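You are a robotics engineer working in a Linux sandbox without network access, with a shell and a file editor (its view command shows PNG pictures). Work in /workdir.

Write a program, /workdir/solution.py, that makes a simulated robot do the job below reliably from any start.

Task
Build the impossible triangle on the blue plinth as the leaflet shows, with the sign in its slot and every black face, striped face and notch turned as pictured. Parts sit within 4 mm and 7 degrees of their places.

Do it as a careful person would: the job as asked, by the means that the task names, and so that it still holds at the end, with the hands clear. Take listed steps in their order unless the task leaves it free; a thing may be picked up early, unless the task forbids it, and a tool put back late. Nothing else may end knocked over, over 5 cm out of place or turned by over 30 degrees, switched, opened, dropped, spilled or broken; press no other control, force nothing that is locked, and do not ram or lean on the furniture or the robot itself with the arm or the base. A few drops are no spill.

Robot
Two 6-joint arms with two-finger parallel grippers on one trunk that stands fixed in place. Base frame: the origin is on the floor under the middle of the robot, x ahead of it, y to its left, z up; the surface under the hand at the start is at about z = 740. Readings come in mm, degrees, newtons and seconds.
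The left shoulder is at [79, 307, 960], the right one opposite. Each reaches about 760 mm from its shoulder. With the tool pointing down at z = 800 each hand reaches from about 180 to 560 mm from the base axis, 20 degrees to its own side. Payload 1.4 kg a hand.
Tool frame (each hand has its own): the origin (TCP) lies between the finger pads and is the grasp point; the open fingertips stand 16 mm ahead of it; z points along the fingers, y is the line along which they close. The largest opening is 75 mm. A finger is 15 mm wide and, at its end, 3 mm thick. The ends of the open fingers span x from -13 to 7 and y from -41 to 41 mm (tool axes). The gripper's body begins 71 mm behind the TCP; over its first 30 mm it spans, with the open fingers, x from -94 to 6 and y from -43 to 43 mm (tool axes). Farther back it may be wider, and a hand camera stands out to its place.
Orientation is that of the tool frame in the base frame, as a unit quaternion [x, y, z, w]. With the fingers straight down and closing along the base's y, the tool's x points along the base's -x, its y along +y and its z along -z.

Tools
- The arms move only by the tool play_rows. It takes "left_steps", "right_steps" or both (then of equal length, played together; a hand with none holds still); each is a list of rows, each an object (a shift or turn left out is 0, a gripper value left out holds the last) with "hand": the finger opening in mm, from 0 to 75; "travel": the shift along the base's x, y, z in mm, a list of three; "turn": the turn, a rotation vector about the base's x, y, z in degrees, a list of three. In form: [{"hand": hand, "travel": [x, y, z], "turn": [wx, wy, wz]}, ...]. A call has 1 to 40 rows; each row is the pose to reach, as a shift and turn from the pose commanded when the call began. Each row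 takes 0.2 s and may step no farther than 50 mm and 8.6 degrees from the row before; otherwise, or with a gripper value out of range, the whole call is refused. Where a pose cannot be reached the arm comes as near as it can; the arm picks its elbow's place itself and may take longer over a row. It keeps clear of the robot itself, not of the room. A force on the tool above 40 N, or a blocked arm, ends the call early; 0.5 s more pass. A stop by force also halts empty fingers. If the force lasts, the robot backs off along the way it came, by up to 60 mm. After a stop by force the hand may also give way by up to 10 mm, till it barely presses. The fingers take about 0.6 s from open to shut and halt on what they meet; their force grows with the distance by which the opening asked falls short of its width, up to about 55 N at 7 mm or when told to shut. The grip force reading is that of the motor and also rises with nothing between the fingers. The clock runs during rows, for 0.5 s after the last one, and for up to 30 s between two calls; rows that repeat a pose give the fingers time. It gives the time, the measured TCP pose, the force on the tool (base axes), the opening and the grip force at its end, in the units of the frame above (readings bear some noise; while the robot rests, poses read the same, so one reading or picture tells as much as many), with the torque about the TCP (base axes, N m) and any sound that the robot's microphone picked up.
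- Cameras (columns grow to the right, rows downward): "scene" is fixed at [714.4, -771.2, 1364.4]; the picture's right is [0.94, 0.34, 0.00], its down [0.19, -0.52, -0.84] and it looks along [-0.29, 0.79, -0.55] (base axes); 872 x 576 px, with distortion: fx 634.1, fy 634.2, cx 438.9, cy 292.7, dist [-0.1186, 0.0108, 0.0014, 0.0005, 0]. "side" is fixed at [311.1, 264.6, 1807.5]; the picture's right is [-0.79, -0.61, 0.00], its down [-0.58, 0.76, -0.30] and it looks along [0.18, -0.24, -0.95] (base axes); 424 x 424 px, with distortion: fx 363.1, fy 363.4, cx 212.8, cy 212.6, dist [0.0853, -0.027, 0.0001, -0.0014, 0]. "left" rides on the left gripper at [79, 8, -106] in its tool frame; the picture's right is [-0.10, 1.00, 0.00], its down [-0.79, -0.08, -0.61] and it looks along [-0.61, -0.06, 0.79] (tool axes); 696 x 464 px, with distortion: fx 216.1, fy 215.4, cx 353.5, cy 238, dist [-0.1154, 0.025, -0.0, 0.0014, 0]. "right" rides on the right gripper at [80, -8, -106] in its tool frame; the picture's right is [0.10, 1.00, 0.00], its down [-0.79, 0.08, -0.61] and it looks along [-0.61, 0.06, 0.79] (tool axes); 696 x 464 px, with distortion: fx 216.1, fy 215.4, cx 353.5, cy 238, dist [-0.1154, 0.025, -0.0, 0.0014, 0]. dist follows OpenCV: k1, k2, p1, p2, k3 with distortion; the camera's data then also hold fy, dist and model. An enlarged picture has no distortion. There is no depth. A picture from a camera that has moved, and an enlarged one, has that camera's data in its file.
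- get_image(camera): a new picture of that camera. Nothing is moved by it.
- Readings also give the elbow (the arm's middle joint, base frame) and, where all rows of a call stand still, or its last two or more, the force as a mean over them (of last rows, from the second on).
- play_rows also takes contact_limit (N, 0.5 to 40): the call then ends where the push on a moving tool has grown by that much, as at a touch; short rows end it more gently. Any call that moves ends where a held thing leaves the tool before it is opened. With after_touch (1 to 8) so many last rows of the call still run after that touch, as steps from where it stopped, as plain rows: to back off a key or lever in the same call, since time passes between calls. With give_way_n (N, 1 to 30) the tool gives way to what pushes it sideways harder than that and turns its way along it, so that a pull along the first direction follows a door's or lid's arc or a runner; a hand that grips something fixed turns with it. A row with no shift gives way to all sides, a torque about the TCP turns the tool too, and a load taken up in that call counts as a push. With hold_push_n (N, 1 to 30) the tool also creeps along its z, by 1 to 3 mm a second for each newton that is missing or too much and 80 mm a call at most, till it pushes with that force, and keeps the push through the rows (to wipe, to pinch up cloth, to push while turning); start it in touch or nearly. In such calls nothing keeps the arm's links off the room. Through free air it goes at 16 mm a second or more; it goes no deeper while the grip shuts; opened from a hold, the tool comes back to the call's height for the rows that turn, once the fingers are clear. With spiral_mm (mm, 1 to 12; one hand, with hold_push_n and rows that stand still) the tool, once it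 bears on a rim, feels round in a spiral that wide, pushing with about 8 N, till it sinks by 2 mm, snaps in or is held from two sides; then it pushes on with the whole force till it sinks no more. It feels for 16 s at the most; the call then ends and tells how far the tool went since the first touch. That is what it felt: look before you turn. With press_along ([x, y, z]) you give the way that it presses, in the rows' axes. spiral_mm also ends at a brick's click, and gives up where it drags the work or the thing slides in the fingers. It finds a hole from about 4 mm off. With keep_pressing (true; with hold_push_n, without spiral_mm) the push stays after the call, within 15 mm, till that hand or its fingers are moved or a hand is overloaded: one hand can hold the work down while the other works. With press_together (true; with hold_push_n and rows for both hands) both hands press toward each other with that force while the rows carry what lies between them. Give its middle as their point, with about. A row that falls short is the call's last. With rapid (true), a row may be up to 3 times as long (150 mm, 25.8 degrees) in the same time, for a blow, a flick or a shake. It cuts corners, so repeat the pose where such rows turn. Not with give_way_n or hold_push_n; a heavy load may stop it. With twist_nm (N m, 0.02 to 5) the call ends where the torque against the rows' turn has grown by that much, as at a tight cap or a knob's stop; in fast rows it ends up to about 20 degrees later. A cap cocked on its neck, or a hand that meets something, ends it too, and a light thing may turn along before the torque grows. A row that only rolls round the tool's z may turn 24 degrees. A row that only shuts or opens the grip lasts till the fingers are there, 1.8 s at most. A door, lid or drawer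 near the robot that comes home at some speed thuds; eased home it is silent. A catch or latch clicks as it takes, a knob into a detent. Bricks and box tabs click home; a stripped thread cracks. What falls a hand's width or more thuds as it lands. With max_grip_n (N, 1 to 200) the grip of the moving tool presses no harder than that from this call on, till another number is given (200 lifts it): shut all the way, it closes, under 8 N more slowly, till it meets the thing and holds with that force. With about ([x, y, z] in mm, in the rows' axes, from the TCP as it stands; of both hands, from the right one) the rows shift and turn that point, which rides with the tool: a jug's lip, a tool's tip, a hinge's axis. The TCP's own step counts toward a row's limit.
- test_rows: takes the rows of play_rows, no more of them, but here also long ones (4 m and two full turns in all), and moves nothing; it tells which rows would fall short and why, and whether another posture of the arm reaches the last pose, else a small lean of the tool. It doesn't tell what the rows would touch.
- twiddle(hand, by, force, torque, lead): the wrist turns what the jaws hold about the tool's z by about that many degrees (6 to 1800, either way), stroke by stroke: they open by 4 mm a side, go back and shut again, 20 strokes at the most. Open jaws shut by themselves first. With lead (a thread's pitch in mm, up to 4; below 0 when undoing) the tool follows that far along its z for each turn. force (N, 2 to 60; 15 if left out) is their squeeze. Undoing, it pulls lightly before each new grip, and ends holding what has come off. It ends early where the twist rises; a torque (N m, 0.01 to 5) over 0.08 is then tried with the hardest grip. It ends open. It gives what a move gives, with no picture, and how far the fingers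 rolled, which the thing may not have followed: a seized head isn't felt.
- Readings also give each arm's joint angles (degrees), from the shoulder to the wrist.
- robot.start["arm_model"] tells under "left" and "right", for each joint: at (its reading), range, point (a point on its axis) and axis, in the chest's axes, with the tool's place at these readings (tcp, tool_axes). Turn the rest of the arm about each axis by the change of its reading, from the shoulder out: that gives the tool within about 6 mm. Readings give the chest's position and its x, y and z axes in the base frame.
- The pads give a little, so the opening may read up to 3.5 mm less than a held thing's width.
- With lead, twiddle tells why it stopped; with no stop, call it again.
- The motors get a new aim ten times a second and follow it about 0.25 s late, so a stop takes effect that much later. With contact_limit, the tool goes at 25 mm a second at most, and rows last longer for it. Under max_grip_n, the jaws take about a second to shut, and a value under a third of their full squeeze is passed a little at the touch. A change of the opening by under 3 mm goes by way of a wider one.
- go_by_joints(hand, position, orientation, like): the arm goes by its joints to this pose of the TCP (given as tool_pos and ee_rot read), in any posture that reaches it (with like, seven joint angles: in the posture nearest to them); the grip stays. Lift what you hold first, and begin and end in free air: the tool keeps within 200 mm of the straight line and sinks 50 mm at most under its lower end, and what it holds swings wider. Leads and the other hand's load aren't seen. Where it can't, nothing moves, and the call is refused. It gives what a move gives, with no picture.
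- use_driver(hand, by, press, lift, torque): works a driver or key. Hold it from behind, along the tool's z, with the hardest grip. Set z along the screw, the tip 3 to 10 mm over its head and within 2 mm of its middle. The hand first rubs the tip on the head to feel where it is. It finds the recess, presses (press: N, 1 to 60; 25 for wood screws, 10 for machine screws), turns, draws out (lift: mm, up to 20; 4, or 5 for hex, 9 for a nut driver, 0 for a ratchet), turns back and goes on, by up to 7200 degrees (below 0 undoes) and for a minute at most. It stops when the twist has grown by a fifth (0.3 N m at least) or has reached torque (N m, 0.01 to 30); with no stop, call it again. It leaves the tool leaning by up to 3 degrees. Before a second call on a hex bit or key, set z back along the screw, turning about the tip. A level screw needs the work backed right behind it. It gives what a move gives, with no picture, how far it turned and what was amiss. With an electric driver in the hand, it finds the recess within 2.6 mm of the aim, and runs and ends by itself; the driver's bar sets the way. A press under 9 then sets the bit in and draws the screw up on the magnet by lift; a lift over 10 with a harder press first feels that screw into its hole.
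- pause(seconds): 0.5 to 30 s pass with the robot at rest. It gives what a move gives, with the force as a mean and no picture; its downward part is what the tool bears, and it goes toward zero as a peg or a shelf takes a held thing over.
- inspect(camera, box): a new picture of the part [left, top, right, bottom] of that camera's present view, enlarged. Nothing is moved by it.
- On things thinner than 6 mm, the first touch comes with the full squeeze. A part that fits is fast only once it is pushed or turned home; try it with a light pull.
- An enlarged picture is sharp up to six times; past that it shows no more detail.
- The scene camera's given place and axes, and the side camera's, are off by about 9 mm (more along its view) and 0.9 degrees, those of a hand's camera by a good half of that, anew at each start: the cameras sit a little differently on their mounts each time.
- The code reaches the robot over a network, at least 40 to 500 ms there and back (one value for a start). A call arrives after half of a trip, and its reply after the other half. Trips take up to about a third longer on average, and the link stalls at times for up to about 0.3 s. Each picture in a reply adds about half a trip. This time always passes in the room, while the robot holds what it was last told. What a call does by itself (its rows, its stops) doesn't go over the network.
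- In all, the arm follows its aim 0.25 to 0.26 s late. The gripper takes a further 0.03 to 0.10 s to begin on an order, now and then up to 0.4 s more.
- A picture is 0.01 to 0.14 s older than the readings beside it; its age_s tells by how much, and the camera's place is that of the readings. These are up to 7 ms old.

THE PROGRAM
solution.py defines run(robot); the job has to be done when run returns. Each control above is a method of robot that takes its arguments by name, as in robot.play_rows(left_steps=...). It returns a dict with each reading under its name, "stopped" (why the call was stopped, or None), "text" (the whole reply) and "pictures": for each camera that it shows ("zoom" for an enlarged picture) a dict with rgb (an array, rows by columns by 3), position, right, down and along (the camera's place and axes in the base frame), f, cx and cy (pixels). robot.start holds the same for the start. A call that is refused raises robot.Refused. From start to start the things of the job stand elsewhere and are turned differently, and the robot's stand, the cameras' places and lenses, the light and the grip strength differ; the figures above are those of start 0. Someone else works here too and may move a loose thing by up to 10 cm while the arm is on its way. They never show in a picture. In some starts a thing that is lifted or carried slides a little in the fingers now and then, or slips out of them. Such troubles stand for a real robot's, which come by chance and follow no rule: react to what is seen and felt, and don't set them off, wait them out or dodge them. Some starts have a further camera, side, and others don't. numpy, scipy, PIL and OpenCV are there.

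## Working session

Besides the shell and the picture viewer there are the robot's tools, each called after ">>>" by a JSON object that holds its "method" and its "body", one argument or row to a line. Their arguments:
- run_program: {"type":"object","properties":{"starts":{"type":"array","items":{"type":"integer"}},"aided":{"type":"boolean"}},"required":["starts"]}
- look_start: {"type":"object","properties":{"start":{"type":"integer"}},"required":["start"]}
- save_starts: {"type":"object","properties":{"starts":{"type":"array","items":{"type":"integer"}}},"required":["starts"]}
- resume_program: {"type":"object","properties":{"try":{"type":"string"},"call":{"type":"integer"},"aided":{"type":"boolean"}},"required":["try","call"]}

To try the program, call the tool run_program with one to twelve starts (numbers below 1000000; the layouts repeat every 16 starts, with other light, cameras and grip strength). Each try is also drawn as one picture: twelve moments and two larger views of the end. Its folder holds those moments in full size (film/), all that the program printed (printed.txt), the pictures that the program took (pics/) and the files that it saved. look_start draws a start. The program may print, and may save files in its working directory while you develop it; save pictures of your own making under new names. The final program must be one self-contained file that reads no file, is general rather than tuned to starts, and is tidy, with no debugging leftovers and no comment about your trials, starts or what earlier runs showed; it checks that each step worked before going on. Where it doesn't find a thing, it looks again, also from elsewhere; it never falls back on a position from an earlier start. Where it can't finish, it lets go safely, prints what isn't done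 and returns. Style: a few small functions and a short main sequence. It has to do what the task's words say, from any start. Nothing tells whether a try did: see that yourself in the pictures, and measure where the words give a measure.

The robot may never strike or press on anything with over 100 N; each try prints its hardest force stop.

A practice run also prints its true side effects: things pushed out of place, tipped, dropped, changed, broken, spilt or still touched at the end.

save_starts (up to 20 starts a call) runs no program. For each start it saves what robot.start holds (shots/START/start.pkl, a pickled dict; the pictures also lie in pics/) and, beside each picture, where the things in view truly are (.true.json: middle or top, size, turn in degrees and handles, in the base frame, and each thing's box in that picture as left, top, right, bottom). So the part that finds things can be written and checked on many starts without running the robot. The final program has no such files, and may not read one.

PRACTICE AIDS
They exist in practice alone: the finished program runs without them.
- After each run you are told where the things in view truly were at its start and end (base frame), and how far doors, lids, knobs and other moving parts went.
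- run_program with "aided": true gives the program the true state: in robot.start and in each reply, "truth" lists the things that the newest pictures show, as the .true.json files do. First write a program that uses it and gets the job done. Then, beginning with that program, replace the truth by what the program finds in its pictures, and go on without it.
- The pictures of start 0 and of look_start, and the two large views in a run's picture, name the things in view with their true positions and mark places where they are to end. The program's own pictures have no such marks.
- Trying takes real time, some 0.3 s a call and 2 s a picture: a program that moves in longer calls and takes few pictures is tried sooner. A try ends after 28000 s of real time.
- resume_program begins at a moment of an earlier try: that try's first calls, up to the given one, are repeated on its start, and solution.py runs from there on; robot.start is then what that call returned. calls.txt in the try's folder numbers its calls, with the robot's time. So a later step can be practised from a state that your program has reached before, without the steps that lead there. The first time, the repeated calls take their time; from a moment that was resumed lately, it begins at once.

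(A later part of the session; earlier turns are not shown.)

```bash
cd /workdir && sed -n 470,930p solution.py
```

```text
    def solids(self, frame=None):
        return self.kind.solids(self.pose if frame is None else frame)

    def pass_to(self, owner, local):
        self.owner.parts.remove(self)
        self.owner, self.local = owner, local
        owner.parts.append(self)

    def fit(self, view, others, spread, turn=0):
        pivot = (self.owner.pose @ (self.local[:, 3] * [1, 1, 0, 1]))[:3]
        return best_fit(view, self.kind.marks, self.kind.solids(), self.pose @ pose(turn=turn * Z), others,
                        np.repeat(spread, 3), pivot, reach=4)

    def fit_slipped(self, view, others):
        """Its best fit out of all the poses that it can slide and turn to between the fingers."""
        return best_of(fine_fit(view, self.kind.marks, self.kind.solids(), frame, others, np.repeat([3., 6], 3))
                       for frame in self.owner.pose @ nudged(self.local, SLIPS))


class Board:
    """The plinth or a holder, with the parts that stand in it."""
    FEWEST_MARKS, SPREAD, LEEWAY = 40, (6, 2.5), 150

    def __init__(self, pattern):
        self.pattern, self.pose, self.parts = pattern, None, []
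        self.slid_from, self.creep = None, np.zeros(6)

    @property
    def home(self):
        """Where it stood before a hand slid it, or made it creep by plugging parts in."""
        return nudged(self.pose, -self.creep) if self.slid_from is None else self.slid_from

    def solids(self, frame=None, without=None):
        frame = self.pose if frame is None else frame
        return [(self.pattern.slab, frame)] + [solid for part in self.parts if part is not without
                                               for solid in part.solids(frame @ part.local)]

    def view_by(self, arm):
        return arm.view_ahead()

    def distance(self, spot):
        return self.pattern.slab.heights(moved(inv(self.pose), np.array([[*spot[:2], BOARD_TOP]]))).max()

    def parts_at(self, seat):
        return [part for part in self.parts if norm(gap(part.local, seat)[:3]) < 20]

    def marks(self, without=None):
        firm = [part for part in self.parts if part is not without and part.local[2, 3] < part.kind.foot]
        return np.vstack([self.pattern.marks] + [placed(part.kind.marks[::2], part.local) for part in firm])


class Ground(Board):
    """The table round a part that lies loose. That part, and a board beside it, show where it is."""
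    FEWEST_MARKS, SPREAD, LEEWAY = 20, (9, 1.2), 25

    def __init__(self, spot, boards, beside=()):
        super().__init__(TABLE_TOP)
        self.pose = pose((*spot[:2], TABLE))
        self.around = [(solid, inv(self.pose) @ at) for solid, at in [*solids_of(boards), (TRUNK, np.eye(4))]]
        self.landmarks = [placed(board.marks(), inv(self.pose) @ board.pose) for board in beside]

    def solids(self, frame=None, without=None):
        frame = self.pose if frame is None else frame
        return super().solids(frame, without) + [(solid, frame @ at) for solid, at in self.around]

    def view_by(self, arm):
        return arm.close_up(self.parts[0].pose, (110, 110, 60))

    def marks(self, without=None):
        return np.vstack(self.landmarks + [placed(part.kind.marks, part.local) for part in self.parts])


def solids_of(things):
    return [solid for thing in things for solid in thing.solids()]


# ---------------------------------------------------------------- searching

def looks_like(thing, colours):
    """Where a map of the table, in shares of the table's own colour, may show a kind of board or part."""
    red, green, blue = np.moveaxis(colours, -1, 0)
    blueness = (blue - red) / (red + green + blue + .5)
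    if isinstance(thing, Pattern):
        return blueness * np.sign(thing.tint[0]) > .08
    if thing is TITLE:
        return blue < .55 * green - .05
    surroundings = cv2.medianBlur(np.uint8(100 * green.clip(0, 2)), 25) / 100
    return (np.abs(green - surroundings) > .15) & (np.abs(blueness - .02) < .1)


def coloured_spots(view, thing, size, known=(), least=.1):
    """The places on the table that have a thing's colour, past the known solids; the likeliest first."""
    grid = np.stack(np.meshgrid(np.arange(150, 780, 4), np.arange(-600, 600, 4), BOARD_TOP), -1)[:, :, 0]
    pixels = view.pixels(grid)
    colours, seen = view.colours(pixels), view.contains(pixels)
    if not seen.any():
        return []
    alike = seen & looks_like(thing, colours / (np.percentile(colours[seen], 65, axis=0) + 1))
    alike[alike] = ~hidden(view.eye, grid[alike], known, 3)
    share = cv2.GaussianBlur(np.float32(alike), (0, 0), size / 11, borderType=cv2.BORDER_CONSTANT)
    peaks = (share == cv2.dilate(share, np.ones((size // 4 + 1, size // 4 + 1)))) & (share > least)
    return grid[peaks][np.argsort(-share[peaks])]


def fit_any_turn(view, marks, own, starts, others, twins=yaws(90), spread=(20, 20, 0, 0, 0, 12)):
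    """Fits a shape near one of these poses, at any heading; then tries the turns that leave it much alike."""
    fits = [Fit(starts[0], 0, len(marks))]
    for start, heading in itertools.product(starts, range(0, 360, 30)):
        frame = nudged(start, np.append(0 * Z, heading * Z))
        shown = in_sight(view, marks, own, frame, others)
        if len(shown) > 30:
            frame = rough_fit(view, shown, frame[None], frame[:3, 3], np.array(spread), .8 * spread[0])
            fits.append(fine_fit(view, marks, own, frame, others, np.repeat([20., 4], 3), (14, 10, 6, 3, 2, 2)))
    return best_of(best_fit(view, marks, own, twin, others, np.repeat([4., 1.5], 3))
                   for twin in best_of(fits).pose @ twins)


def resting(kind, frame, eye):
    """A part's pose, slid along the line of sight till it rests on the table, and till it rests on a board."""
    ray = frame[:3, 3] - eye
    return [pose(ray / ray[2] * gap(frame, kind.lying(frame, height))[2]) @ frame for height in (TABLE, BOARD_TOP)]


def lettering(view, frame):
    """How much print there is on the upper half of the sign at this pose."""
    rows = np.array([(x, 0, z) for z in range(3, 13) for x in range(-15, 16)])
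    return np.median(np.abs(np.diff(view.colours(view.pixels(moved(frame, rows))) @ LIGHTER)))


def settled(view, kind, frame):
    """A fitted pose, with the sign's print uppermost on it, and laid flat on its support if it nearly is."""
    if kind is TITLE:
        frame = max(frame, frame @ pose(turn=180 * Y), key=functools.partial(lettering, view))
    up = frame[:3, :3] @ np.trunc(frame[2, :3] / np.cos(np.radians(10)))
    rests = resting(kind, nudged(frame, np.append(0 * Z, np.degrees(np.cross(up, Z)))), view.eye)
    return next((flat for flat in rests if up.any() and -6 < gap(frame, flat)[2] < 12), frame)


def loose_pose(camera, kind, spot, others):
    """The pose of a part that lies about at a spot, or None. It takes a picture that shows all of the part."""
    for _ in range(2):
        view = camera.close_up(pose(spot), (100, 100, 80))
        starts = [frame for face in FACES for frame in resting(kind, pose(spot) @ face, view.eye)]
        fit = fit_any_turn(view, kind.marks, kind.solids(), starts, others, np.vstack(yaws(90)[:, None] @ FACES),
                           (10, 10, 5, 8, 8, 12))
        if fit.share < .72 or fit.found < 42:
            break
        if view.contains(view.pixels(moved(fit.pose @ FACES, kind.corners))).all():
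            return settled(view, kind, fit.pose)
        spot = fit.pose[:3, 3]
    return None


def identify(view, board, choices, others):
    """The kind and pose of the part that stands on a board, out of some kinds with their places; or None."""
    guesses = [(kind, kind.seated(x, y, 0, yaw)) for kind, x, y in choices for yaw in kind.yaws]
    frame, foot = board.pose, moved(board.pose, np.array([[*choices[0][1:], 0]]))[0]
    for method, options in ((best_fit, dict(pivot=foot, reach=4, rounds=1)), (fine_fit, dict(radii=(3, 2, 2)))):
        fits = [method(view, kind.marks, kind.solids(), frame @ local, others, np.repeat([.7, 3], 3), **options)
                for kind, local in guesses]
        best = int(np.argmax([fit.score for fit in fits]))
        frame = fits[best].pose @ inv(guesses[best][1])
    return guesses[best] if fits[best].found > 16 + .3 * fits[best].shown else None


# ---------------------------------------------------------------- the arms

class Chain:
    """An arm's six joints."""
    USED = [0, 1, 3, 4, 5, 6]
    MARGIN = 3
    EASY = np.array([0., 45, 65, 40, 90, 0])

    def __init__(self, start, side):
        model = start["arm_model"][side]
        axes, origin = np.array(start["chest axes"]), np.array(start["chest position"])
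        self.at, self.range, points, directions = (np.array(model[key], float)[self.USED]
                                                   for key in ("at", "range", "point", "axis"))
        self.range += (self.MARGIN, -self.MARGIN)
        self.points, self.axes = points @ axes + origin, directions @ axes
        self.tool = pose(model["tcp"] @ axes + origin,
                         Rotation.from_matrix((model["tool_axes"] @ axes).T).as_rotvec(degrees=True))
        upper, fore = np.diff(self.points[1:4], axis=0)
        self.length = norm(upper) + norm(fore)
        self.straight = self.at[2] - np.degrees(np.arccos(upper @ fore / norm(upper) / norm(fore)))

    def forward(self, angles):
        """The tool's poses, and how they change with each joint, for a stack of joint angles."""
        frame, lines = np.tile(np.eye(4), (len(angles), 1, 1)), []
        for point, axis, change in zip(self.points, self.axes, (angles - self.at).T):
            lines.append((frame[:, :3, :3] @ point + frame[:, :3, 3], frame[:, :3, :3] @ axis))
            frame = frame @ pose(point, np.outer(change, axis)) @ pose(-point)
        tool = frame @ self.tool
        return tool, np.stack([np.hstack([np.radians(np.cross(axis, tool[:, :3, 3] - point)), axis])
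                               for point, axis in lines], -1)

    def solve(self, goals):
        """Joint angles that come nearest to a stack of tool poses, and by how much they miss."""
        angles, weight = np.tile(self.EASY, (len(goals), 1)), np.array([1, 1, 1, 3., 3, 3])
        for _ in range(18):
            tool, rates = self.forward(angles)
            miss, rates = gap(tool, goals) * weight, rates * weight[:, None]
            for _ in range(3):
                back = rates.transpose(0, 2, 1)
                step = np.linalg.solve(back @ rates + .02 * np.eye(6), back @ miss[..., None])[..., 0]
                rates = rates * (self.bent(angles + np.sign(step)) != angles)[:, None]
            angles = self.bent(angles + step / np.maximum(1, np.abs(step).max(1, keepdims=True) / 30))
        return angles, norm(miss, axis=1)

    def bent(self, angles):
        """The nearest joint angles that are in range and don't stretch the elbow out."""
        return np.clip(angles, np.where(np.arange(6) == 2, self.straight + 14, self.range[:, 0]), self.range[:, 1])

    def spare(self, goals):
        """How much reach (mm) and joint travel (degrees) is left at each pose; below 0 if none."""
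        angles, miss = self.solve(goals)
        stretch = self.length * (1 - np.cos(np.radians(angles[:, 2] - self.straight) / 2))
        travel = np.minimum(angles - self.range[:, 0], self.range[:, 1] - angles).min(1)
        return np.where(miss < 1, np.minimum(stretch, travel), -miss)


TRAVEL_HEIGHT = TABLE + 200
AHEAD = np.array([-1.02, -1.05, 1.02, .3])
MOST_BIAS = np.array([25, 25, 9])
STIFFNESS = np.array([80, 80, 80, 10, 10, 10]) * 1000 * np.radians(1) ** 2
SHAKE = np.array([.7, 1.2, .8, 1.1, 1.1, 1.1])


class Arm(Camera):
    """An arm with its hand and camera. Its pose is the reading, put right by what the camera saw."""

    def __init__(self, robot, name):
        super().__init__(robot, name)
        self.chain, self.parts, self.bias, self.lag = Chain(robot.start, name), [], np.zeros(6), np.zeros(6)
        self.shoulder = self.chain.points[0]
        self.take(robot.start)
        self.aim, self.opening, self.travelled, self.parked = self.read, 75, True, False
        self.given_mount = self.mount = inv(self.read) @ camera_pose(self.lens)

    @property
    def pose(self):
        return nudged(self.read, self.bias)

    def take(self, reply):
        turn = Rotation.from_quat(reply[self.name + "_ee_rot"]).as_rotvec(degrees=True)
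        self.read = pose(reply[self.name + "_tool_pos"], turn)
        self.width = reply[self.name + "_gripper_width"]

    def solids(self):
        return hand_solids(self.width, self.pose) + solids_of(self.parts)

    def spare(self, tools):
        return self.chain.spare(nudged(np.array(tools), -self.bias))

    def play(self, aims):
        """Commands these poses, one a row."""
        for first in range(0, len(aims), 40):
            some = np.array(aims[first:first + 40])
            rows = [{"travel": step[:3].tolist(), "turn": step[3:].tolist(), "hand": float(self.opening)}
                    for step in gap(self.aim, some)]
            reply = self.call("play_rows", **{self.name + "_steps": rows})
            self.take(reply)
            short = any("out of reach" in key for key in reply) and not within(gap(self.read, some[-1]), 15, 8)
            if reply["stopped"] or short:
                self.aim = self.read
                raise Trouble(f"the {self.name} arm was stopped: {reply['stopped'] or 'out of reach'}")
            self.aim = some[-1]

    def grip(self, opening):
        self.opening = opening
        self.play([self.aim] * 3)

    def path(self, goals, pace, rows=1, forces=0):
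        """The commands that lead straight through these poses, with these forces (N) at the held part's foot."""
        angles = self.chain.solve(nudged(np.array(goals), self.lag - self.bias))[0]
        tools, rates = self.chain.forward(angles)
        foot = sum((moved(part.local, -part.kind.foot * Z[None])[0] for part in self.parts), np.zeros(3))
        forces = np.broadcast_to(forces, (len(goals), 3))
        loads = np.hstack([forces, np.radians(np.cross(tools[:, :3, :3] @ foot, forces))])
        aims = [self.aim]
        for aim in self.chain.forward(self.chain.bent(angles + (loads[:, None] @ rates)[:, 0] / STIFFNESS))[0]:
            way = gap(aims[-1], aim)
            count = max(rows, int(max(norm(way[:3]), 5.5 * norm(way[3:])) / pace) + 1)
            aims += list(nudged(aims[-1], np.linspace(way / count, way, count)))
        return aims[1:]

    def glide(self, goals, pace=20):
        aims = self.path(goals, pace)
        self.play(aims + aims[-1:])

    def push(self, goals, forces=0, rows=4, fade=2, shake=.6):
        """Aims at these poses while shaking the joints a little, so that their friction lets go."""
        aims = self.path(goals, 10, rows, forces)
        angles = self.chain.solve(np.array(aims + aims[-1:] * fade))[0]
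        wiggles = SHAKE * list(itertools.product((-1, 1), repeat=6))
        wiggle = wiggles[norm(wiggles @ self.chain.forward(angles)[1][-1].T * [1, 1, 1, 2, 2, 2], axis=1).argmin()]
        left = np.arange(len(angles))[::-1]
        angles += np.outer(np.clip((left - 1) / fade, 0, 1) * (-1) ** left * shake, wiggle)
        self.play(self.chain.forward(angles)[0])

    def ease(self, goal):
        """Goes through free air to within a millimetre or two, and notes how far it trails its command."""
        self.push([goal], rows=2, fade=7, shake=1.)
        lag = gap(self.read, self.aim)
        if min(norm(lag[:3]), norm((lag - self.lag)[:3])) > 14:
            raise Trouble(f"something is in the way of the {self.name} hand")
        self.lag += .7 * (lag - self.lag)

    def travel(self, goal):
        """Goes up, across by the joints, and gently down to a pose."""
        ends = np.array([self.pose, goal])
        ends[:, 2, 3] = np.maximum(ends[:, 2, 3], TRAVEL_HEIGHT)
        start, end = self.chain.solve(nudged(ends, -self.bias))[0]
        shares = (1 - np.cos(np.linspace(0, np.pi, int(np.abs(end - start).max() / 8) + 4))) / 2
        across = nudged(self.chain.forward(start + np.outer(shares, end - start))[0], self.bias)
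        self.travelled, self.parked = True, False
        aims = self.path([*across, *nudged(ends[1], np.linspace(0, gap(ends[1], goal), 6)[1:])], 40)
        self.play(aims + aims[-1:] * 3)
        self.lag += .5 * (gap(self.read, self.aim) - self.lag)

    def park(self):
        """Goes to its own side, from where its camera overlooks the table."""
        if not self.parked:
            x, y, _ = self.shoulder
            self.travel(leaning(0, 20, (x + 230, 1.3 * y, TRAVEL_HEIGHT + 60)))
            self.parked = True

    def place(self, picture=None):
        if picture:
            self.read = camera_pose(picture) @ inv(self.given_mount)
        return self.pose @ self.mount

    def view_ahead(self):
        return self.view(AHEAD * self.lens["f"] + 2 * [self.lens["cx"], self.lens["cy"]])

    def calibrate(self):
        """Finds from the fingers in its picture where the camera truly sits on the hand."""
        view = self.view_ahead()
        fit = best_fit(view, finger_marks(self.width), [], self.pose, [], np.repeat([6, .4], 3), view.eye, 5)
        if fit.share < .5:
            raise Trouble(f"the {self.name} camera does not show the fingers")
        self.mount = inv(fit.pose) @ self.place()

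    def look(self, board, gripped=None):
        """Finds a board in a new picture. It lies level, which tells the hand's true height and lean."""
        view = board.view_by(self)
        fit = best_fit(view, board.marks(gripped), board.solids(np.eye(4)), board.pose, self.solids(),
                       np.repeat(board.SPREAD, 3), view.eye, 12)
        shifted = norm(gap(board.pose, fit.pose)[:2]) > board.LEEWAY + MOST_BIAS[0] * self.travelled
        if fit.share < .55 or fit.found < board.FEWEST_MARKS or shifted:
            raise Trouble(f"the {board.pattern.name} is not where it was")
        over_board = inv(fit.pose) @ self.pose
        bias = gap(self.read, board.pose @ over_board)
        bias[PLANAR] = np.clip(bias[PLANAR], -MOST_BIAS, MOST_BIAS) if self.travelled else self.bias[PLANAR]
        board.pose = levelled(nudged(self.read, bias), over_board, board.pose[2, 3])
        self.bias, self.travelled = gap(self.read, board.pose @ over_board), False
        view.move_to(self.place())
        return view


# ---------------------------------------------------------------- choosing a grasp

Grasp = collections.namedtuple("Grasp", "choice arm part hold width")
SPARE_OPENING = 18
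HEADROOM = 8
AWKWARD, UNUSABLE = -20, -1000


def ease_of(arm, tools, opening, obstacles):
    """Rates tool poses by the reach and the room that they leave; the camera has to see the fingertips."""
    spare = arm.spare([*tools, *raised(tools, 55)]).reshape(2, -1).min(0)
    fit = (spare > 4) & ~hidden(raised(tools @ arm.mount, -12)[:, :3, 3], raised(tools, 10)[:, :3, 3], obstacles, 0)
    room = np.zeros(len(tools))
    if fit.any():
        room[fit] = clearance(tools[fit], hand_solids(opening) + [(CAMERA_BODY, np.eye(4))], obstacles)
    return np.where(room > 1.5, -110 / np.clip(spare - 7, 2.5, 55) - 20 / np.clip(room, 1.5, 12), UNUSABLE)


def ratings(arms, kind, frames, obstacles):
    """Rates the holds on a part at each of these poses, by arm and hold."""
    tools = np.array(frames)[:, None] @ kind.holds
    leans = np.degrees(np.arctan2(-tools[..., 2, 0], -tools[..., 2, 2]))
    upright = (np.abs(leans - 8) < 50) & (np.abs(tools[..., 2, 1]) < .5)
    result = np.full((len(frames), len(arms), len(LEANS)), float(UNUSABLE))
    for (index, arm), heading in itertools.product(enumerate(arms), (0, 90)):
        some = upright & (HEADINGS % 180 == heading)
        if some.any():
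            result[:, index][some] = ease_of(arm, tools[some], kind.width(heading) + SPARE_OPENING, obstacles)
    return result - (np.abs(leans - 12) / 16 + 10 * (np.abs(leans - 25) > 27) + 3 * SHORT_BY)[:, None]


def picking_ratings(arms, part):
    if part.owner not in arms:
        frame = raised(part.pose, HEADROOM * isinstance(part.owner, Ground))
        return ratings(arms, part.kind, [frame], part.owner.solids(without=part))[0]
    result = np.full((len(arms), len(LEANS)), UNUSABLE)
    result[part.grasp.choice] = 0
    return result


def placing_ratings(bench, step):
    """Rates the holds on a step's part in its seat, among the parts of the steps before."""
    plinth, (kind, seat) = bench.plinth, STEPS[step]
    built = [solid for other, at in STEPS[:step] for solid in other.solids(plinth.pose @ at)]
    return ratings(bench.arms, kind, plinth.pose @ seat @ kind.symmetries, plinth.solids()[:1] + built).max(0)


def best_grasp(arms, part, merits):
    if merits.max() <= UNUSABLE:
        raise Trouble(f"no hand can bring the {part.kind.name} to its place")
    arm, hold = choice = np.unravel_index(merits.argmax(), merits.shape)
    return Grasp(choice, arms[arm], part, part.kind.holds[hold], part.kind.width(HEADINGS[hold]))


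def free_holes(bench, part):
    """The seats for a part in the holders, each with the ratings of the holds on it there."""
    kind = part.kind
    for holder, (fitting, x, y), yaw in itertools.product(bench.holders, sum(HOLDER_SEATS[1:], []), kind.yaws):
        seat = kind.seated(x, y, 0, yaw)
        if fitting is kind and set(holder.parts_at(seat)) <= {part}:
            frames = holder.pose @ seat @ kind.symmetries
            yield ratings(bench.arms, kind, frames, holder.solids(without=part)).max(0), holder, seat


def resting_places(bench, kind):
    """The ways to lay a part on the free table, each with the ratings of the holds on it there."""
    seats = [kind.lying(yaw @ face) for yaw in yaws(30) for face in FACES[:2 if kind is TITLE else 5]]
    for ground in bench.clearings():
        frames = raised(ground.pose @ seats, HEADROOM)
        for there, seat in zip(ratings(bench.arms, kind, frames, ground.solids()), seats):
            yield there, ground, seat


def plan_move(bench, parts, todo):
    """The grasp on one of these parts that suits the next step and leaves good ones for the later steps;
    and where that part goes: to the plinth, or to a stop on the way where it is taken anew."""
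    kind, seat = STEPS[todo[0]]
    placing = [placing_ratings(bench, step) for step in todo if STEPS[step].kind is kind][:len(parts)]
    picking = np.array([picking_ratings(bench.arms, part) for part in parts], float)
    picking -= bench.troubles * RANDOM.uniform(0, 3, (len(parts), len(bench.arms), 4))[..., HEADINGS // 90]
    merits = (np.array(placing)[:, None] + picking).max((2, 3))
    best = linear_sum_assignment(merits.clip(1.5 * AWKWARD), maximize=True)[1][0]
    routes, stops = [(placing[0], bench.plinth, seat)], []
    if merits[0, best] < AWKWARD:
        stops += free_holes(bench, parts[best])
        stops += resting_places(bench, kind) if parts[best] is bench.stray else []
    for _ in range(4):
        onward = np.max([route[0] for route in routes], 0)
        routes[1:] = [(there + (there + onward).max(), *stop) for there, *stop in stops]
    onward, board, seat = max(routes, key=lambda route: (picking[best] + route[0]).max())
    return best_grasp(bench.arms, parts[best], picking[best] + onward), board, seat


def strokes_at(part):
    """Strokes at a part's middle or ends: where each starts, with x as its way, and about where it leaves the part."""
    for way, side in itertools.product(pose(part.pose[:3, 3]) @ yaws(20), (-1, 0, 1)):
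        x, y, z = moved(inv(way) @ part.pose, part.kind.corners).T
        aside = .7 * side * max(side * y)
        if not side or abs(aside) > 17:
            effect = pose((40 - abs(aside)) * X, -1.5 * aside * Z)
            yield way @ pose((min(x) - 10, aside, min(z))), way @ effect @ inv(way) @ part.pose
```

```bash
cd /workdir && sed -n 930,1406p solution.py
```

```text
            yield way @ pose((min(x) - 10, aside, min(z))), way @ effect @ inv(way) @ part.pose


def plan_stroke(arm, part):
    """The first and last pose of a stroke of the shut hand that shifts or turns a part so that it can be grasped."""
    obstacles = part.owner.solids(without=part)
    starts, results = np.swapaxes(list(strokes_at(part)), 0, 1)
    gains = ratings([arm], part.kind, raised(results, HEADROOM), obstacles).max((1, 2)).clip(-120)
    gains += 2 * clearance(raised(results, 15), part.kind.solids(), obstacles)
    tips = leaning(*np.mgrid[0:360:20, 0:31:15].reshape(2, -1)) @ pose(-FINGER[0, 0] * Z)
    stroke = np.array([np.vstack(starts[:, None] @ pose(length * X) @ tips) for length in (0, 25, 50)])
    merits = sum(ease_of(arm, raised(tools, HEADROOM), 0, obstacles) for tools in stroke) + gains.repeat(len(tips))
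    if merits.max() < UNUSABLE / 2:
        raise Trouble(f"no hand gets at the {part.kind.name}")
    return stroke[::2, merits.argmax()]


# ---------------------------------------------------------------- picking and plugging

def measure(arm, part, others, spread=(1., 2.5), wrong_turns=()):
    """A part's pose on its board or in the hand, from an enlarged picture."""
    view = arm.close_up(part.pose @ pose(-8 * Z), (64, 64, 72))
    others = hand_solids(arm.width, arm.pose) + others
    fit, *rivals = (part.fit(view, others, spread, turn) for turn in (0, *wrong_turns))
    if fit.share < .6 and part.owner is arm:
        slipped = part.fit_slipped(view, others)
        if slipped.share > .65 and slipped.found > 35 and slipped.beats(fit, 25):
            fit = slipped
    if fit.share < .4 or any(rival.score > fit.score + 25 for rival in rivals):
        raise Trouble(f"the {part.kind.name} is not as it should be")
    return inv(part.owner.pose) @ fit.pose


def steer(arm, board, goal, tolerance):
    """Brings the hand by sight to a pose over a board."""
    for _ in range(4):
        if arm.spare([board.pose @ goal])[0] < -2 * tolerance:
            raise Trouble(f"the {arm.name} arm does not reach far enough")
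        arm.ease(board.pose @ goal)
        arm.look(board)
        miss = gap(arm.pose, board.pose @ goal) * [1, 1, .7, 1, 1, 1]
        if within(miss, tolerance, tolerance):
            return
    if not within(miss, 2 * tolerance, 2 * tolerance):
        raise Trouble(f"the {arm.name} hand does not get to its place")


def take_hold(grasp):
    """Brings the hand round a part and shuts it."""
    arm, part, board = grasp.arm, grasp.part, grasp.part.owner
    arm.opening = grasp.width + SPARE_OPENING
    arm.travel(raised(part.pose @ grasp.hold, 85))
    arm.look(board)
    steer(arm, board, raised(part.local @ grasp.hold, 48), 5)
    seen = measure(arm, part, board.solids(without=part), wrong_turns=[90])
    if not within(gap(part.local, seen), 3, 6):
        part.local = seen
    steer(arm, board, raised(part.local @ grasp.hold, HEADROOM * isinstance(board, Ground)), 2.5)
    if np.ptp(moved(part.pose, part.kind.corners)[:, 2]) < 2 * HEADROOM:
        arm.push([part.pose @ grasp.hold], -Z)
    arm.grip(0)
    if abs(arm.width - grasp.width) > 3:
        raise Trouble(f"the fingers missed the {part.kind.name}")
    arm.look(board, part)


def pick(grasp):
    arm, part = grasp.arm, grasp.part
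    take_hold(grasp)
    part.grasp = grasp
    part.pass_to(arm, inv(arm.pose) @ part.pose)
    arm.push([raised(arm.pose, height) for height in (25, 65)])


def let_go(arm):
    crowded = arm.pose[2, 3] < BOARD_TOP + 50
    arm.grip(min(arm.width + SPARE_OPENING, 75) if crowded else 75)
    arm.glide([raised(arm.pose, 55)], 12)


def set_down(part, ground, seat):
    """Lays a held part on the table."""
    arm = part.owner
    arm.travel(raised(ground.pose @ seat @ inv(part.local), 60))
    with contextlib.suppress(Trouble):
        part.local = measure(arm, part, [], [2., 4.])
    tool = ground.pose @ seat @ inv(part.local)
    arm.ease(raised(tool, 25))
    arm.push([raised(tool, HEADROOM / 2)], rows=6)
    part.pass_to(ground, seat)
    let_go(arm)


def push_clear(arm, part):
    """Pushes a part that can't be grasped as it lies, with the shut fingertips."""
    ground = part.owner
    first, last = inv(ground.pose) @ plan_stroke(arm, part)
    arm.opening = 0
    arm.travel(raised(ground.pose @ first, 70))
    arm.look(ground)
    steer(arm, ground, raised(first, 45), 3)
    arm.ease(raised(ground.pose @ first, HEADROOM))
    arm.push(ground.pose @ [first, last], -Z, rows=8)
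    arm.push([raised(arm.pose, 45)])


class Plugging:
    """Dips a corner of the held plug into its hole, slides it to the hole's corner, rights it and presses."""

    def __init__(self, part, board, seat, towards):
        self.arm, self.part, self.board, self.signs = part.owner, part, board, np.append(towards, 1)
        self.mouth = seat @ pose((HOLE_DEPTH - part.kind.foot) * Z)
        self.below = board.parts_at(raised(self.mouth, -16))
        self.size = part.kind.plug[:2]
        self.corner = np.append(towards * self.size / 2, 0)
        self.tilt = 18 / np.cbrt(self.size) + self.mouth[2, 3] / 25
        self.short = -.5 - np.minimum(self.size, 26) / 3.5

    def tool(self, offset, height, tilt):
        """The hand over the board, with the plug's corner so far from the hole's and with that share of the tilt."""
        towards = self.signs[:2]
        tipped = pose(self.corner + (*(towards * offset), height), np.cross(Z, (*(towards * self.tilt * tilt), 0)))
        return self.mouth @ tipped @ pose(self.part.kind.foot * Z - self.corner) @ inv(self.part.local)

    def push(self, *stages, **options):
        """Each stage has an offset, a height, a share of the tilt, and a force towards the corner and upwards."""
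        forces = [(self.board.pose @ self.mouth)[:3, :3] @ (self.signs * stage[3]) for stage in stages]
        self.arm.push([self.board.pose @ self.tool(*stage[:3]) for stage in stages], forces, **options)

    def look(self):
        """How far the plug's leading edge is from the hole's corner, and how high its lowest corner stands."""
        before = self.board.pose
        view, mouth = self.arm.look(self.board), self.board.pose @ self.mouth
        self.board.creep += gap(before, self.board.pose)
        self.part.local = measure(self.arm, self.part, self.board.solids(), [.3, .6])
        for part in self.below:
            mouth = part.fit(view, self.arm.solids(), [.8, 3.5]).pose @ inv(part.pose) @ mouth
        local = inv(mouth) @ self.part.pose @ pose(-self.part.kind.foot * Z)
        *offset, height = (moved(local, self.corner[None])[0] - self.corner) * self.signs
        return offset - min(height, 0) * local[:2, 2] * self.signs[:2], height

    def land(self):
        steer(self.arm, self.board, self.tool(self.short, 52, 1), 6)
        self.part.local = measure(self.arm, self.part, self.board.solids(), [1., 2.])
        steer(self.arm, self.board, self.tool(self.short, 7, 1), 2.5)
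        self.push((self.short, -1, 1, 0), (self.short, -1, 1, -2 * Z), rows=3, shake=.8)

    def slide(self):
        for turn in range(4):
            offset, height = self.look()
            there = offset > -(.75 + .5 * turn + (height < -2.5)) * np.minimum(1, 24 / self.size)
            if (offset > 2.5 + self.size / 16).any() or (offset < -self.size).any() or turn == 3 and not there.all():
                return False
            if there.all() and height < -.5:
                return True
            self.push((0, -2, 1, (*np.where(there, .7, 1.5 + .4 * turn), -2.5 - (height > 0))), rows=5)
        return False

    def press(self):
        self.push((0, -4, 1, (1.3, 1.3, -3)), (0, -10, -.1, (.7, .7, -4)), (0, -14, -.3, -6 * Z), (0, -14, .2, -6 * Z),
                  (0, -14, 0, -2 * Z), rows=3, fade=4)
        return self.look()[1] < -8

    def attempt(self):
        """Whether the plug went home. If not, it is gently drawn out of the hole."""
        self.land()
        with contextlib.suppress(Trouble):
            if self.slide() and self.press():
                return True
        self.arm.push([raised(self.arm.pose, height) for height in (20, 45)])
        return False


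def plug_in(part, board, seat):
    arm, seats = part.owner, seat @ part.kind.symmetries
    seat = seats[arm.spare(board.pose @ seats @ inv(part.local)).argmax()]
    arm.travel(raised(board.pose @ seat @ inv(part.local), 90))
    part.local = measure(arm, part, [], [2., 4.])
    arm.look(board)
    ways = [Plugging(part, board, seat, np.array(towards)) for towards in itertools.product((-1, 1), repeat=2)]
    merits = ease_of(arm, board.pose @ [way.tool(0, 0, 1) for way in ways], arm.width, board.solids())
    for _ in range(4):
        way = ways[merits.argmax()]
        merits[merits.argmax()] -= 1
        if way.attempt():
            part.pass_to(board, seat)
            return let_go(arm)
        part.local = measure(arm, part, board.solids(), [2., 4.])
    raise Trouble(f"the {part.kind.name} does not go in")


def drag(grasp, goal):
    """Slides a board by a part that stands in it."""
    arm, board = grasp.arm, grasp.part.owner
    take_hold(grasp)
    hold, lead = inv(board.pose) @ arm.pose, np.zeros(6)
    for _ in range(4):
        last_seen = inv(board.pose) @ arm.pose
        arm.push([nudged(goal @ hold, lead)], -Z, rows=8, shake=.5)
        board.pose = levelled(arm.pose, last_seen)
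        arm.look(board, grasp.part)
        if within(gap(board.pose, goal), 12, 12):
            break
        lead += np.clip(gap(board.pose @ hold, goal @ hold), -25, 25)
    arm.push([board.pose @ hold], -2 * Z, fade=6, shake=.8)
    let_go(arm)


# ---------------------------------------------------------------- knowing where everything is

class Bench:
    """The arms, the cameras and the boards; and how often the present step has gone wrong."""

    def __init__(self, robot):
        self.arms = [Arm(robot, name) for name in ("left", "right")]
        self.cameras = [Camera(robot, name) for name in ("side", "scene") if name in robot.start["pictures"]]
        self.plinth, *self.holders = self.boards = [Board(PLINTH), Board(HOLDER), Board(HOLDER)]
        self.stray, self.troubles = None, 0
        for holder, (x, y) in itertools.product(self.holders, HOLDER.holes):
            Part(SOME_CUBE, holder, SOME_CUBE.seated(x, y))

    def held(self):
        return [part for arm in self.arms for part in arm.parts]

    def seated(self):
        return [part for board in self.boards for part in board.parts]

    def loose(self):
        """The part that is in a hand or lies about, if any."""
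        return self.held() or [part for part in [self.stray] if part and isinstance(part.owner, Ground)]

    def stock(self, kind):
        return [part for holder in self.holders for part in holder.parts if part.kind is kind]

    def beside(self, spot):
        """The board that is nearest to a spot, as a set; empty if none is near."""
        board = min(self.boards, key=lambda board: board.distance(spot))
        return {board} if board.distance(spot) < 50 else set()

    def in_reach(self, spot):
        return spot[0] > 180 and any(norm((spot - arm.shoulder)[:2]) < 610 for arm in self.arms)

    def arms_by(self, board):
        """The arms; the one that is nearer to this board comes first."""
        return sorted(self.arms, key=lambda arm: board.pose is None or norm(arm.shoulder - board.pose[:3, 3]))

    def use(self, arm):
        """Gets the other arm out of this one's way."""
        for other in self.arms:
            if other is not arm:
                other.park()
        return arm

    def stand_back(self):
        for arm in self.arms:
            if arm.width < 2:
                arm.parts.clear()
            if not arm.opening and not arm.parts:
                let_go(arm)
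            arm.park()

    def locate(self, board):
        """Searches one camera's view after another for a board."""
        taken = [other.pose[:3, 3] for other in self.boards if other is not board and other.pose is not None]
        for camera in np.roll(self.cameras + self.arms_by(board), -(self.troubles // 3)):
            spots = coloured_spots(camera.view(), board.pattern, 200)[:4]
            for spot in spots if board.pose is None else sorted(spots, key=lambda spot: norm(spot - board.pose[:3, 3])):
                if all(norm(spot - other) > 110 for other in taken):
                    view = camera.close_up(pose(spot), (270, 270, 90))
                    fit = fit_any_turn(view, board.marks(), board.solids(np.eye(4)), [pose(spot)], solids_of(self.arms))
                    found = levelled(camera.place(), inv(fit.pose) @ camera.place())
                    if fit.share > .5 and fit.found > 80 and all(norm(found[:3, 3] - other) > 100 for other in taken):
                        board.pose = found
                        return
        raise Trouble(f"no camera shows the {board.pattern.name}")

    def overlook(self, board, lean=25, back=40):
        """Has the nearer hand look at a board from above; after a trouble, from a different side."""
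        arm = self.use(self.arms_by(board)[0])
        x, y, _ = board.pose[:3, 3] - arm.shoulder
        heading = np.degrees(np.arctan2(y, x)) + (0, 20, -20)[self.troubles % 3]
        arm.travel(pose((*board.pose[:2, 3], TRAVEL_HEIGHT), heading * Z) @ leaning(0, lean, -back * X))
        arm.look(board)
        return arm

    def take_stock(self, holder):
        """Sees which part stands where on a holder, and how it is turned."""
        arm = self.overlook(holder)
        view = arm.close_up(raised(holder.pose, 20), (110, 180, 50))
        for choices in 2 * HOLDER_SEATS:
            standing = [part for kind, x, y in choices for part in holder.parts_at(kind.seated(x, y))]
            holder.parts = [part for part in holder.parts if part not in standing]
            found = identify(view, holder, choices, arm.solids() + holder.solids())
            if found:
                Part(found[0], holder, found[1])

    def viewpoints(self):
        """One camera after another, each with the board that it has just been brought over, if any."""
        for stand, board in itertools.product(((5, 110), (0, 20), (25, 40)), self.boards[::-1]):
            yield self.overlook(board, *stand), board
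        self.stand_back()
        for camera in self.cameras + self.arms:
            yield camera, None

    def find_fallen(self, kind):
        """Looks on and round each board, then over the bare table, for a part that is in no hole."""
        for camera, board in self.viewpoints():
            spots = coloured_spots(camera.view(), kind, 40, solids_of(self.arms + self.seated()), .25)
            spots = [spot for spot in spots if not self.beside(spot) or board and board.distance(spot) < 50]
            for spot in list(filter(self.in_reach, spots))[:3]:
                frame = loose_pose(camera, kind, spot, solids_of(self.arms + self.boards))
                if frame is None or any(norm(gap(frame, part.pose)[:3]) < 20 for part in self.seated()):
                    continue
                if self.beside(frame[:3, 3]) <= {board}:
                    ground = Ground(frame[:3, 3], self.boards, self.beside(frame[:3, 3]))
                    return Part(kind, ground, inv(ground.pose) @ frame)
        return None

    def survey(self, kind):
        """Finds the boards and the parts; and a part of this kind, if one is missing."""
        self.stand_back()
        for arm in self.arms:
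            arm.bias[PLANAR] = 0
            if arm.mount is arm.given_mount:
                arm.calibrate()
        for board in self.boards:
            self.locate(board)
        if not self.held():
            for holder in self.holders:
                self.take_stock(holder)
            seen, needed = (collections.Counter(each.kind for each in some) for some in (self.seated(), STEPS))
            self.stray = self.find_fallen(kind) if kind in needed - seen else None
            if seen - needed or len(self.seated() + self.loose()) < len(STEPS) and self.troubles < 2:
                raise Trouble("the parts in sight are not those of the kit")

    def clearings(self):
        """A free spot of the table before each arm."""
        for side in (-1, 1):
            spots = pose([(x, side * y, TABLE + 10) for x in (280, 250, 310, 340) for y in (100, 75, 125, 50, 150)])
            room = clearance(spots, PLAIN.solids()[:1], solids_of(self.boards))
            if room.max() > 30:
                yield Ground(spots[room.clip(0, 60).argmax(), :3, 3], self.boards)

    def free_place(self, board, wanted, room):
        """The pose nearest to the wanted one that a board can slide to, with so much room to the others."""
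        own, others = board.solids(np.eye(4))[:1], [other.solids()[0] for other in self.boards if other is not board]
        way = gap(board.pose, wanted)
        ways = way + [(x, y, 0, 0, 0, 0) for x in range(-150, 151, 15) for y in range(-90, 91, 15)]
        rooms = [clearance(nudged(board.pose, ways * share), own, others) for share in np.linspace(0, 1, 6)]
        ways = np.vstack([ways[np.min(rooms, 0) >= min(room, rooms[0][0])], 0 * way])
        return nudged(board.pose, ways[norm((ways - way)[:, :3], axis=1).argmin()])


# ---------------------------------------------------------------- the job

WITHIN_REACH = np.array([440, 10, BOARD_TOP])
NEAR_ENOUGH = 25, 20
TRIES_A_STEP = 10


def slide(bench, board, wanted, room):
    """Slides a board by a cube, a socket cube if it has one, unless a tower stands on that."""
    cubes = [part for part in board.parts if part.kind is not TITLE]
    handles = [part for part in cubes if part.kind is SOCKET] or cubes[:1]
    goal = bench.free_place(board, wanted, room)
    if len(handles) != 1 or within(gap(board.pose, goal), *NEAR_ENOUGH):
        return
    handle = handles[0]
    there = ratings(bench.arms, handle.kind, [goal @ handle.local], board.solids(goal, without=handle))[0]
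    merits = picking_ratings(bench.arms, handle) + there
    if merits.max() > 2 * AWKWARD:
        grasp, board.slid_from = best_grasp(bench.arms, handle, merits), board.home
        bench.use(grasp.arm)
        drag(grasp, goal)


def put_back(bench, board):
    if not within(gap(board.pose, board.home), *NEAR_ENOUGH):
        slide(bench, board, board.home, 0)
    board.slid_from, board.creep = None, gap(board.home, board.pose)


def arrange(bench, step):
    """Draws a board near where the step is beyond easy reach, and puts the others back."""
    kind, wanted = STEPS[step].kind, {}
    if kind is PLAIN:
        wanted[bench.plinth] = WITHIN_REACH
    for sign in bench.stock(TITLE) if kind is TITLE else []:
        if (picking_ratings(bench.arms, sign) + placing_ratings(bench, step)).max() < AWKWARD + bench.troubles:
            way = (bench.arms_by(sign.owner)[0].shoulder - sign.pose[:3, 3]) * (1, 1, 0)
            wanted[sign.owner] = sign.owner.pose[:3, 3] + way * max(0, 1 - 450 / norm(way))
    for board in bench.boards[::-1]:
        if board in wanted:
            slide(bench, board, pose(wanted[board] - board.pose[:3, 3]) @ board.pose, 25)
        elif kind is not TITLE:
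            put_back(bench, board)


def next_move(bench, todo):
    """Plans the next move of the step's part; one that lies where it can't be grasped is pushed clear."""
    step = STEPS[todo[0]]
    parts = bench.loose() or bench.plinth.parts_at(step.seat) or bench.stock(step.kind)
    if not parts:
        raise Trouble(f"no {step.kind.name} is to be seen")
    try:
        return plan_move(bench, parts, todo)
    except Trouble:
        if isinstance(parts[0].owner, Ground):
            push_clear(bench.use(bench.arms_by(parts[0].owner)[0]), parts[0])
        raise


def add_part(bench, todo):
    """Brings the part for the next step into its seat on the plinth, and sees that it sits well."""
    plinth, board = bench.plinth, None
    while board is not plinth:
        if not bench.loose():
            arrange(bench, todo[0])
        grasp, board, seat = next_move(bench, todo)
        arm, part = bench.use(grasp.arm), grasp.part
        if not arm.parts:
            pick(grasp)
        (set_down if isinstance(board, Ground) else plug_in)(part, board, seat)
    arm.look(plinth)
    if not within(gap(part.local, measure(arm, part, plinth.solids(without=part))), 3, 5):
        raise Trouble(f"the {part.kind.name} does not sit well")


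def lay_aside(bench, part):
    """Lays a held part on the nearest free spot of the table."""
    for ground in sorted(bench.clearings(), key=lambda ground: norm(gap(ground.pose, part.pose)[:3]))[:1]:
        set_down(part, ground, part.kind.lying(leaning(0, 0) @ part.local))


def build(bench, todo):
    """Does the steps that are left. A part that keeps giving trouble in the hand is put down and taken anew."""
    bench.stand_back()
    for part in bench.held() if bench.troubles == 5 else []:
        lay_aside(bench, part)
    bench.survey(STEPS[todo[0]].kind)
    for part in bench.held():
        if bench.troubles % 2 == 0 and part is not bench.stray:
            plug_in(part, *part.origin)
    while todo:
        add_part(bench, todo)
        todo.pop(0)
        bench.troubles = 0


def worked(action, *arguments):
    try:
        action(*arguments)
        return True
    except Trouble as trouble:
        print("Trouble:", trouble)
        return False


def tidy_up(bench):
    """Leaves the hands empty and clear, and the boards where they were."""
    for part in bench.held():
        if part is bench.stray or not worked(plug_in, part, *part.origin):
            worked(lay_aside, bench, part)
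    for board in bench.boards:
        worked(bench.stand_back)
        if board.pose is not None:
            worked(put_back, bench, board)
    worked(bench.stand_back)


def run(robot):
    bench, todo = Bench(robot), list(range(len(STEPS)))
    while not worked(build, bench, todo) and bench.troubles < TRIES_A_STEP:
        bench.troubles += 1
    tidy_up(bench)
    print("Not done: " + ", ".join(STEPS[step].kind.name for step in todo) if todo else "The triangle is built.")
```

>>> {"method": "run_program", "body": {
  "starts": [9021]
}}

```text
start 9021: the program ran to its end; ended at 717 s after 473 calls; force stops 0; side effects: none; picture: runs/050_start9021/film.png
truly, at the start (base frame, mm): plinth middle [559.0, 19.0, 752.0], turned -139.0 degrees; plain cube middle [419.0, 246.0, 779.0], turned -60.0 degrees; socket cube middle [512.0, -197.0, 779.0], turned 26.0 degrees; plain cube middle [383.0, 306.0, 779.0], turned 30.0 degrees; plain cube middle [449.0, -229.0, 779.0], turned -64.0 degrees; plain cube middle [479.0, 281.0, 779.0], turned 30.0 degrees; plain cube middle [480.0, -291.0, 779.0], turned -64.0 degrees; plain cube middle [537.0, 315.0, 779.0], turned -60.0 degrees; socket cube middle [444.0, 341.0, 779.0], turned -60.0 degrees; notched cube middle [543.0, -260.0, 779.0], turned -64.0 degrees; title sign middle [587.0, -199.0, 768.0], turned -64.0 degrees; cube holder middle [460.0, 310.0, 752.0], turned -60.0 degrees
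truly, at the end (base frame, mm): plinth middle [556.0, 23.0, 752.0], turned -137.0 degrees; plain cube middle [558.0, 116.0, 779.0], turned -137.0 degrees; socket cube middle [462.0, 25.0, 823.0], turned 42.0 degrees; plain cube middle [588.0, 84.0, 779.0], turned 43.0 degrees; plain cube middle [495.0, 56.0, 779.0], turned 42.0 degrees; plain cube middle [619.0, 52.0, 779.0], turned 42.0 degrees; plain cube middle [527.0, 86.0, 779.0], turned 42.0 degrees; plain cube middle [649.0, 20.0, 779.0], turned -138.0 degrees; socket cube middle [462.0, 25.0, 779.0], turned -137.0 degrees; notched cube middle [463.0, 25.0, 867.0], turned -138.0 degrees; title sign middle [566.0, -59.0, 768.0], turned 43.0 degrees; cube holder middle [459.0, 310.0, 752.0], turned -60.0 degrees; sign holder middle [509.0, -228.0, 752.0], turned -71.0 degrees
The triangle is built.
```

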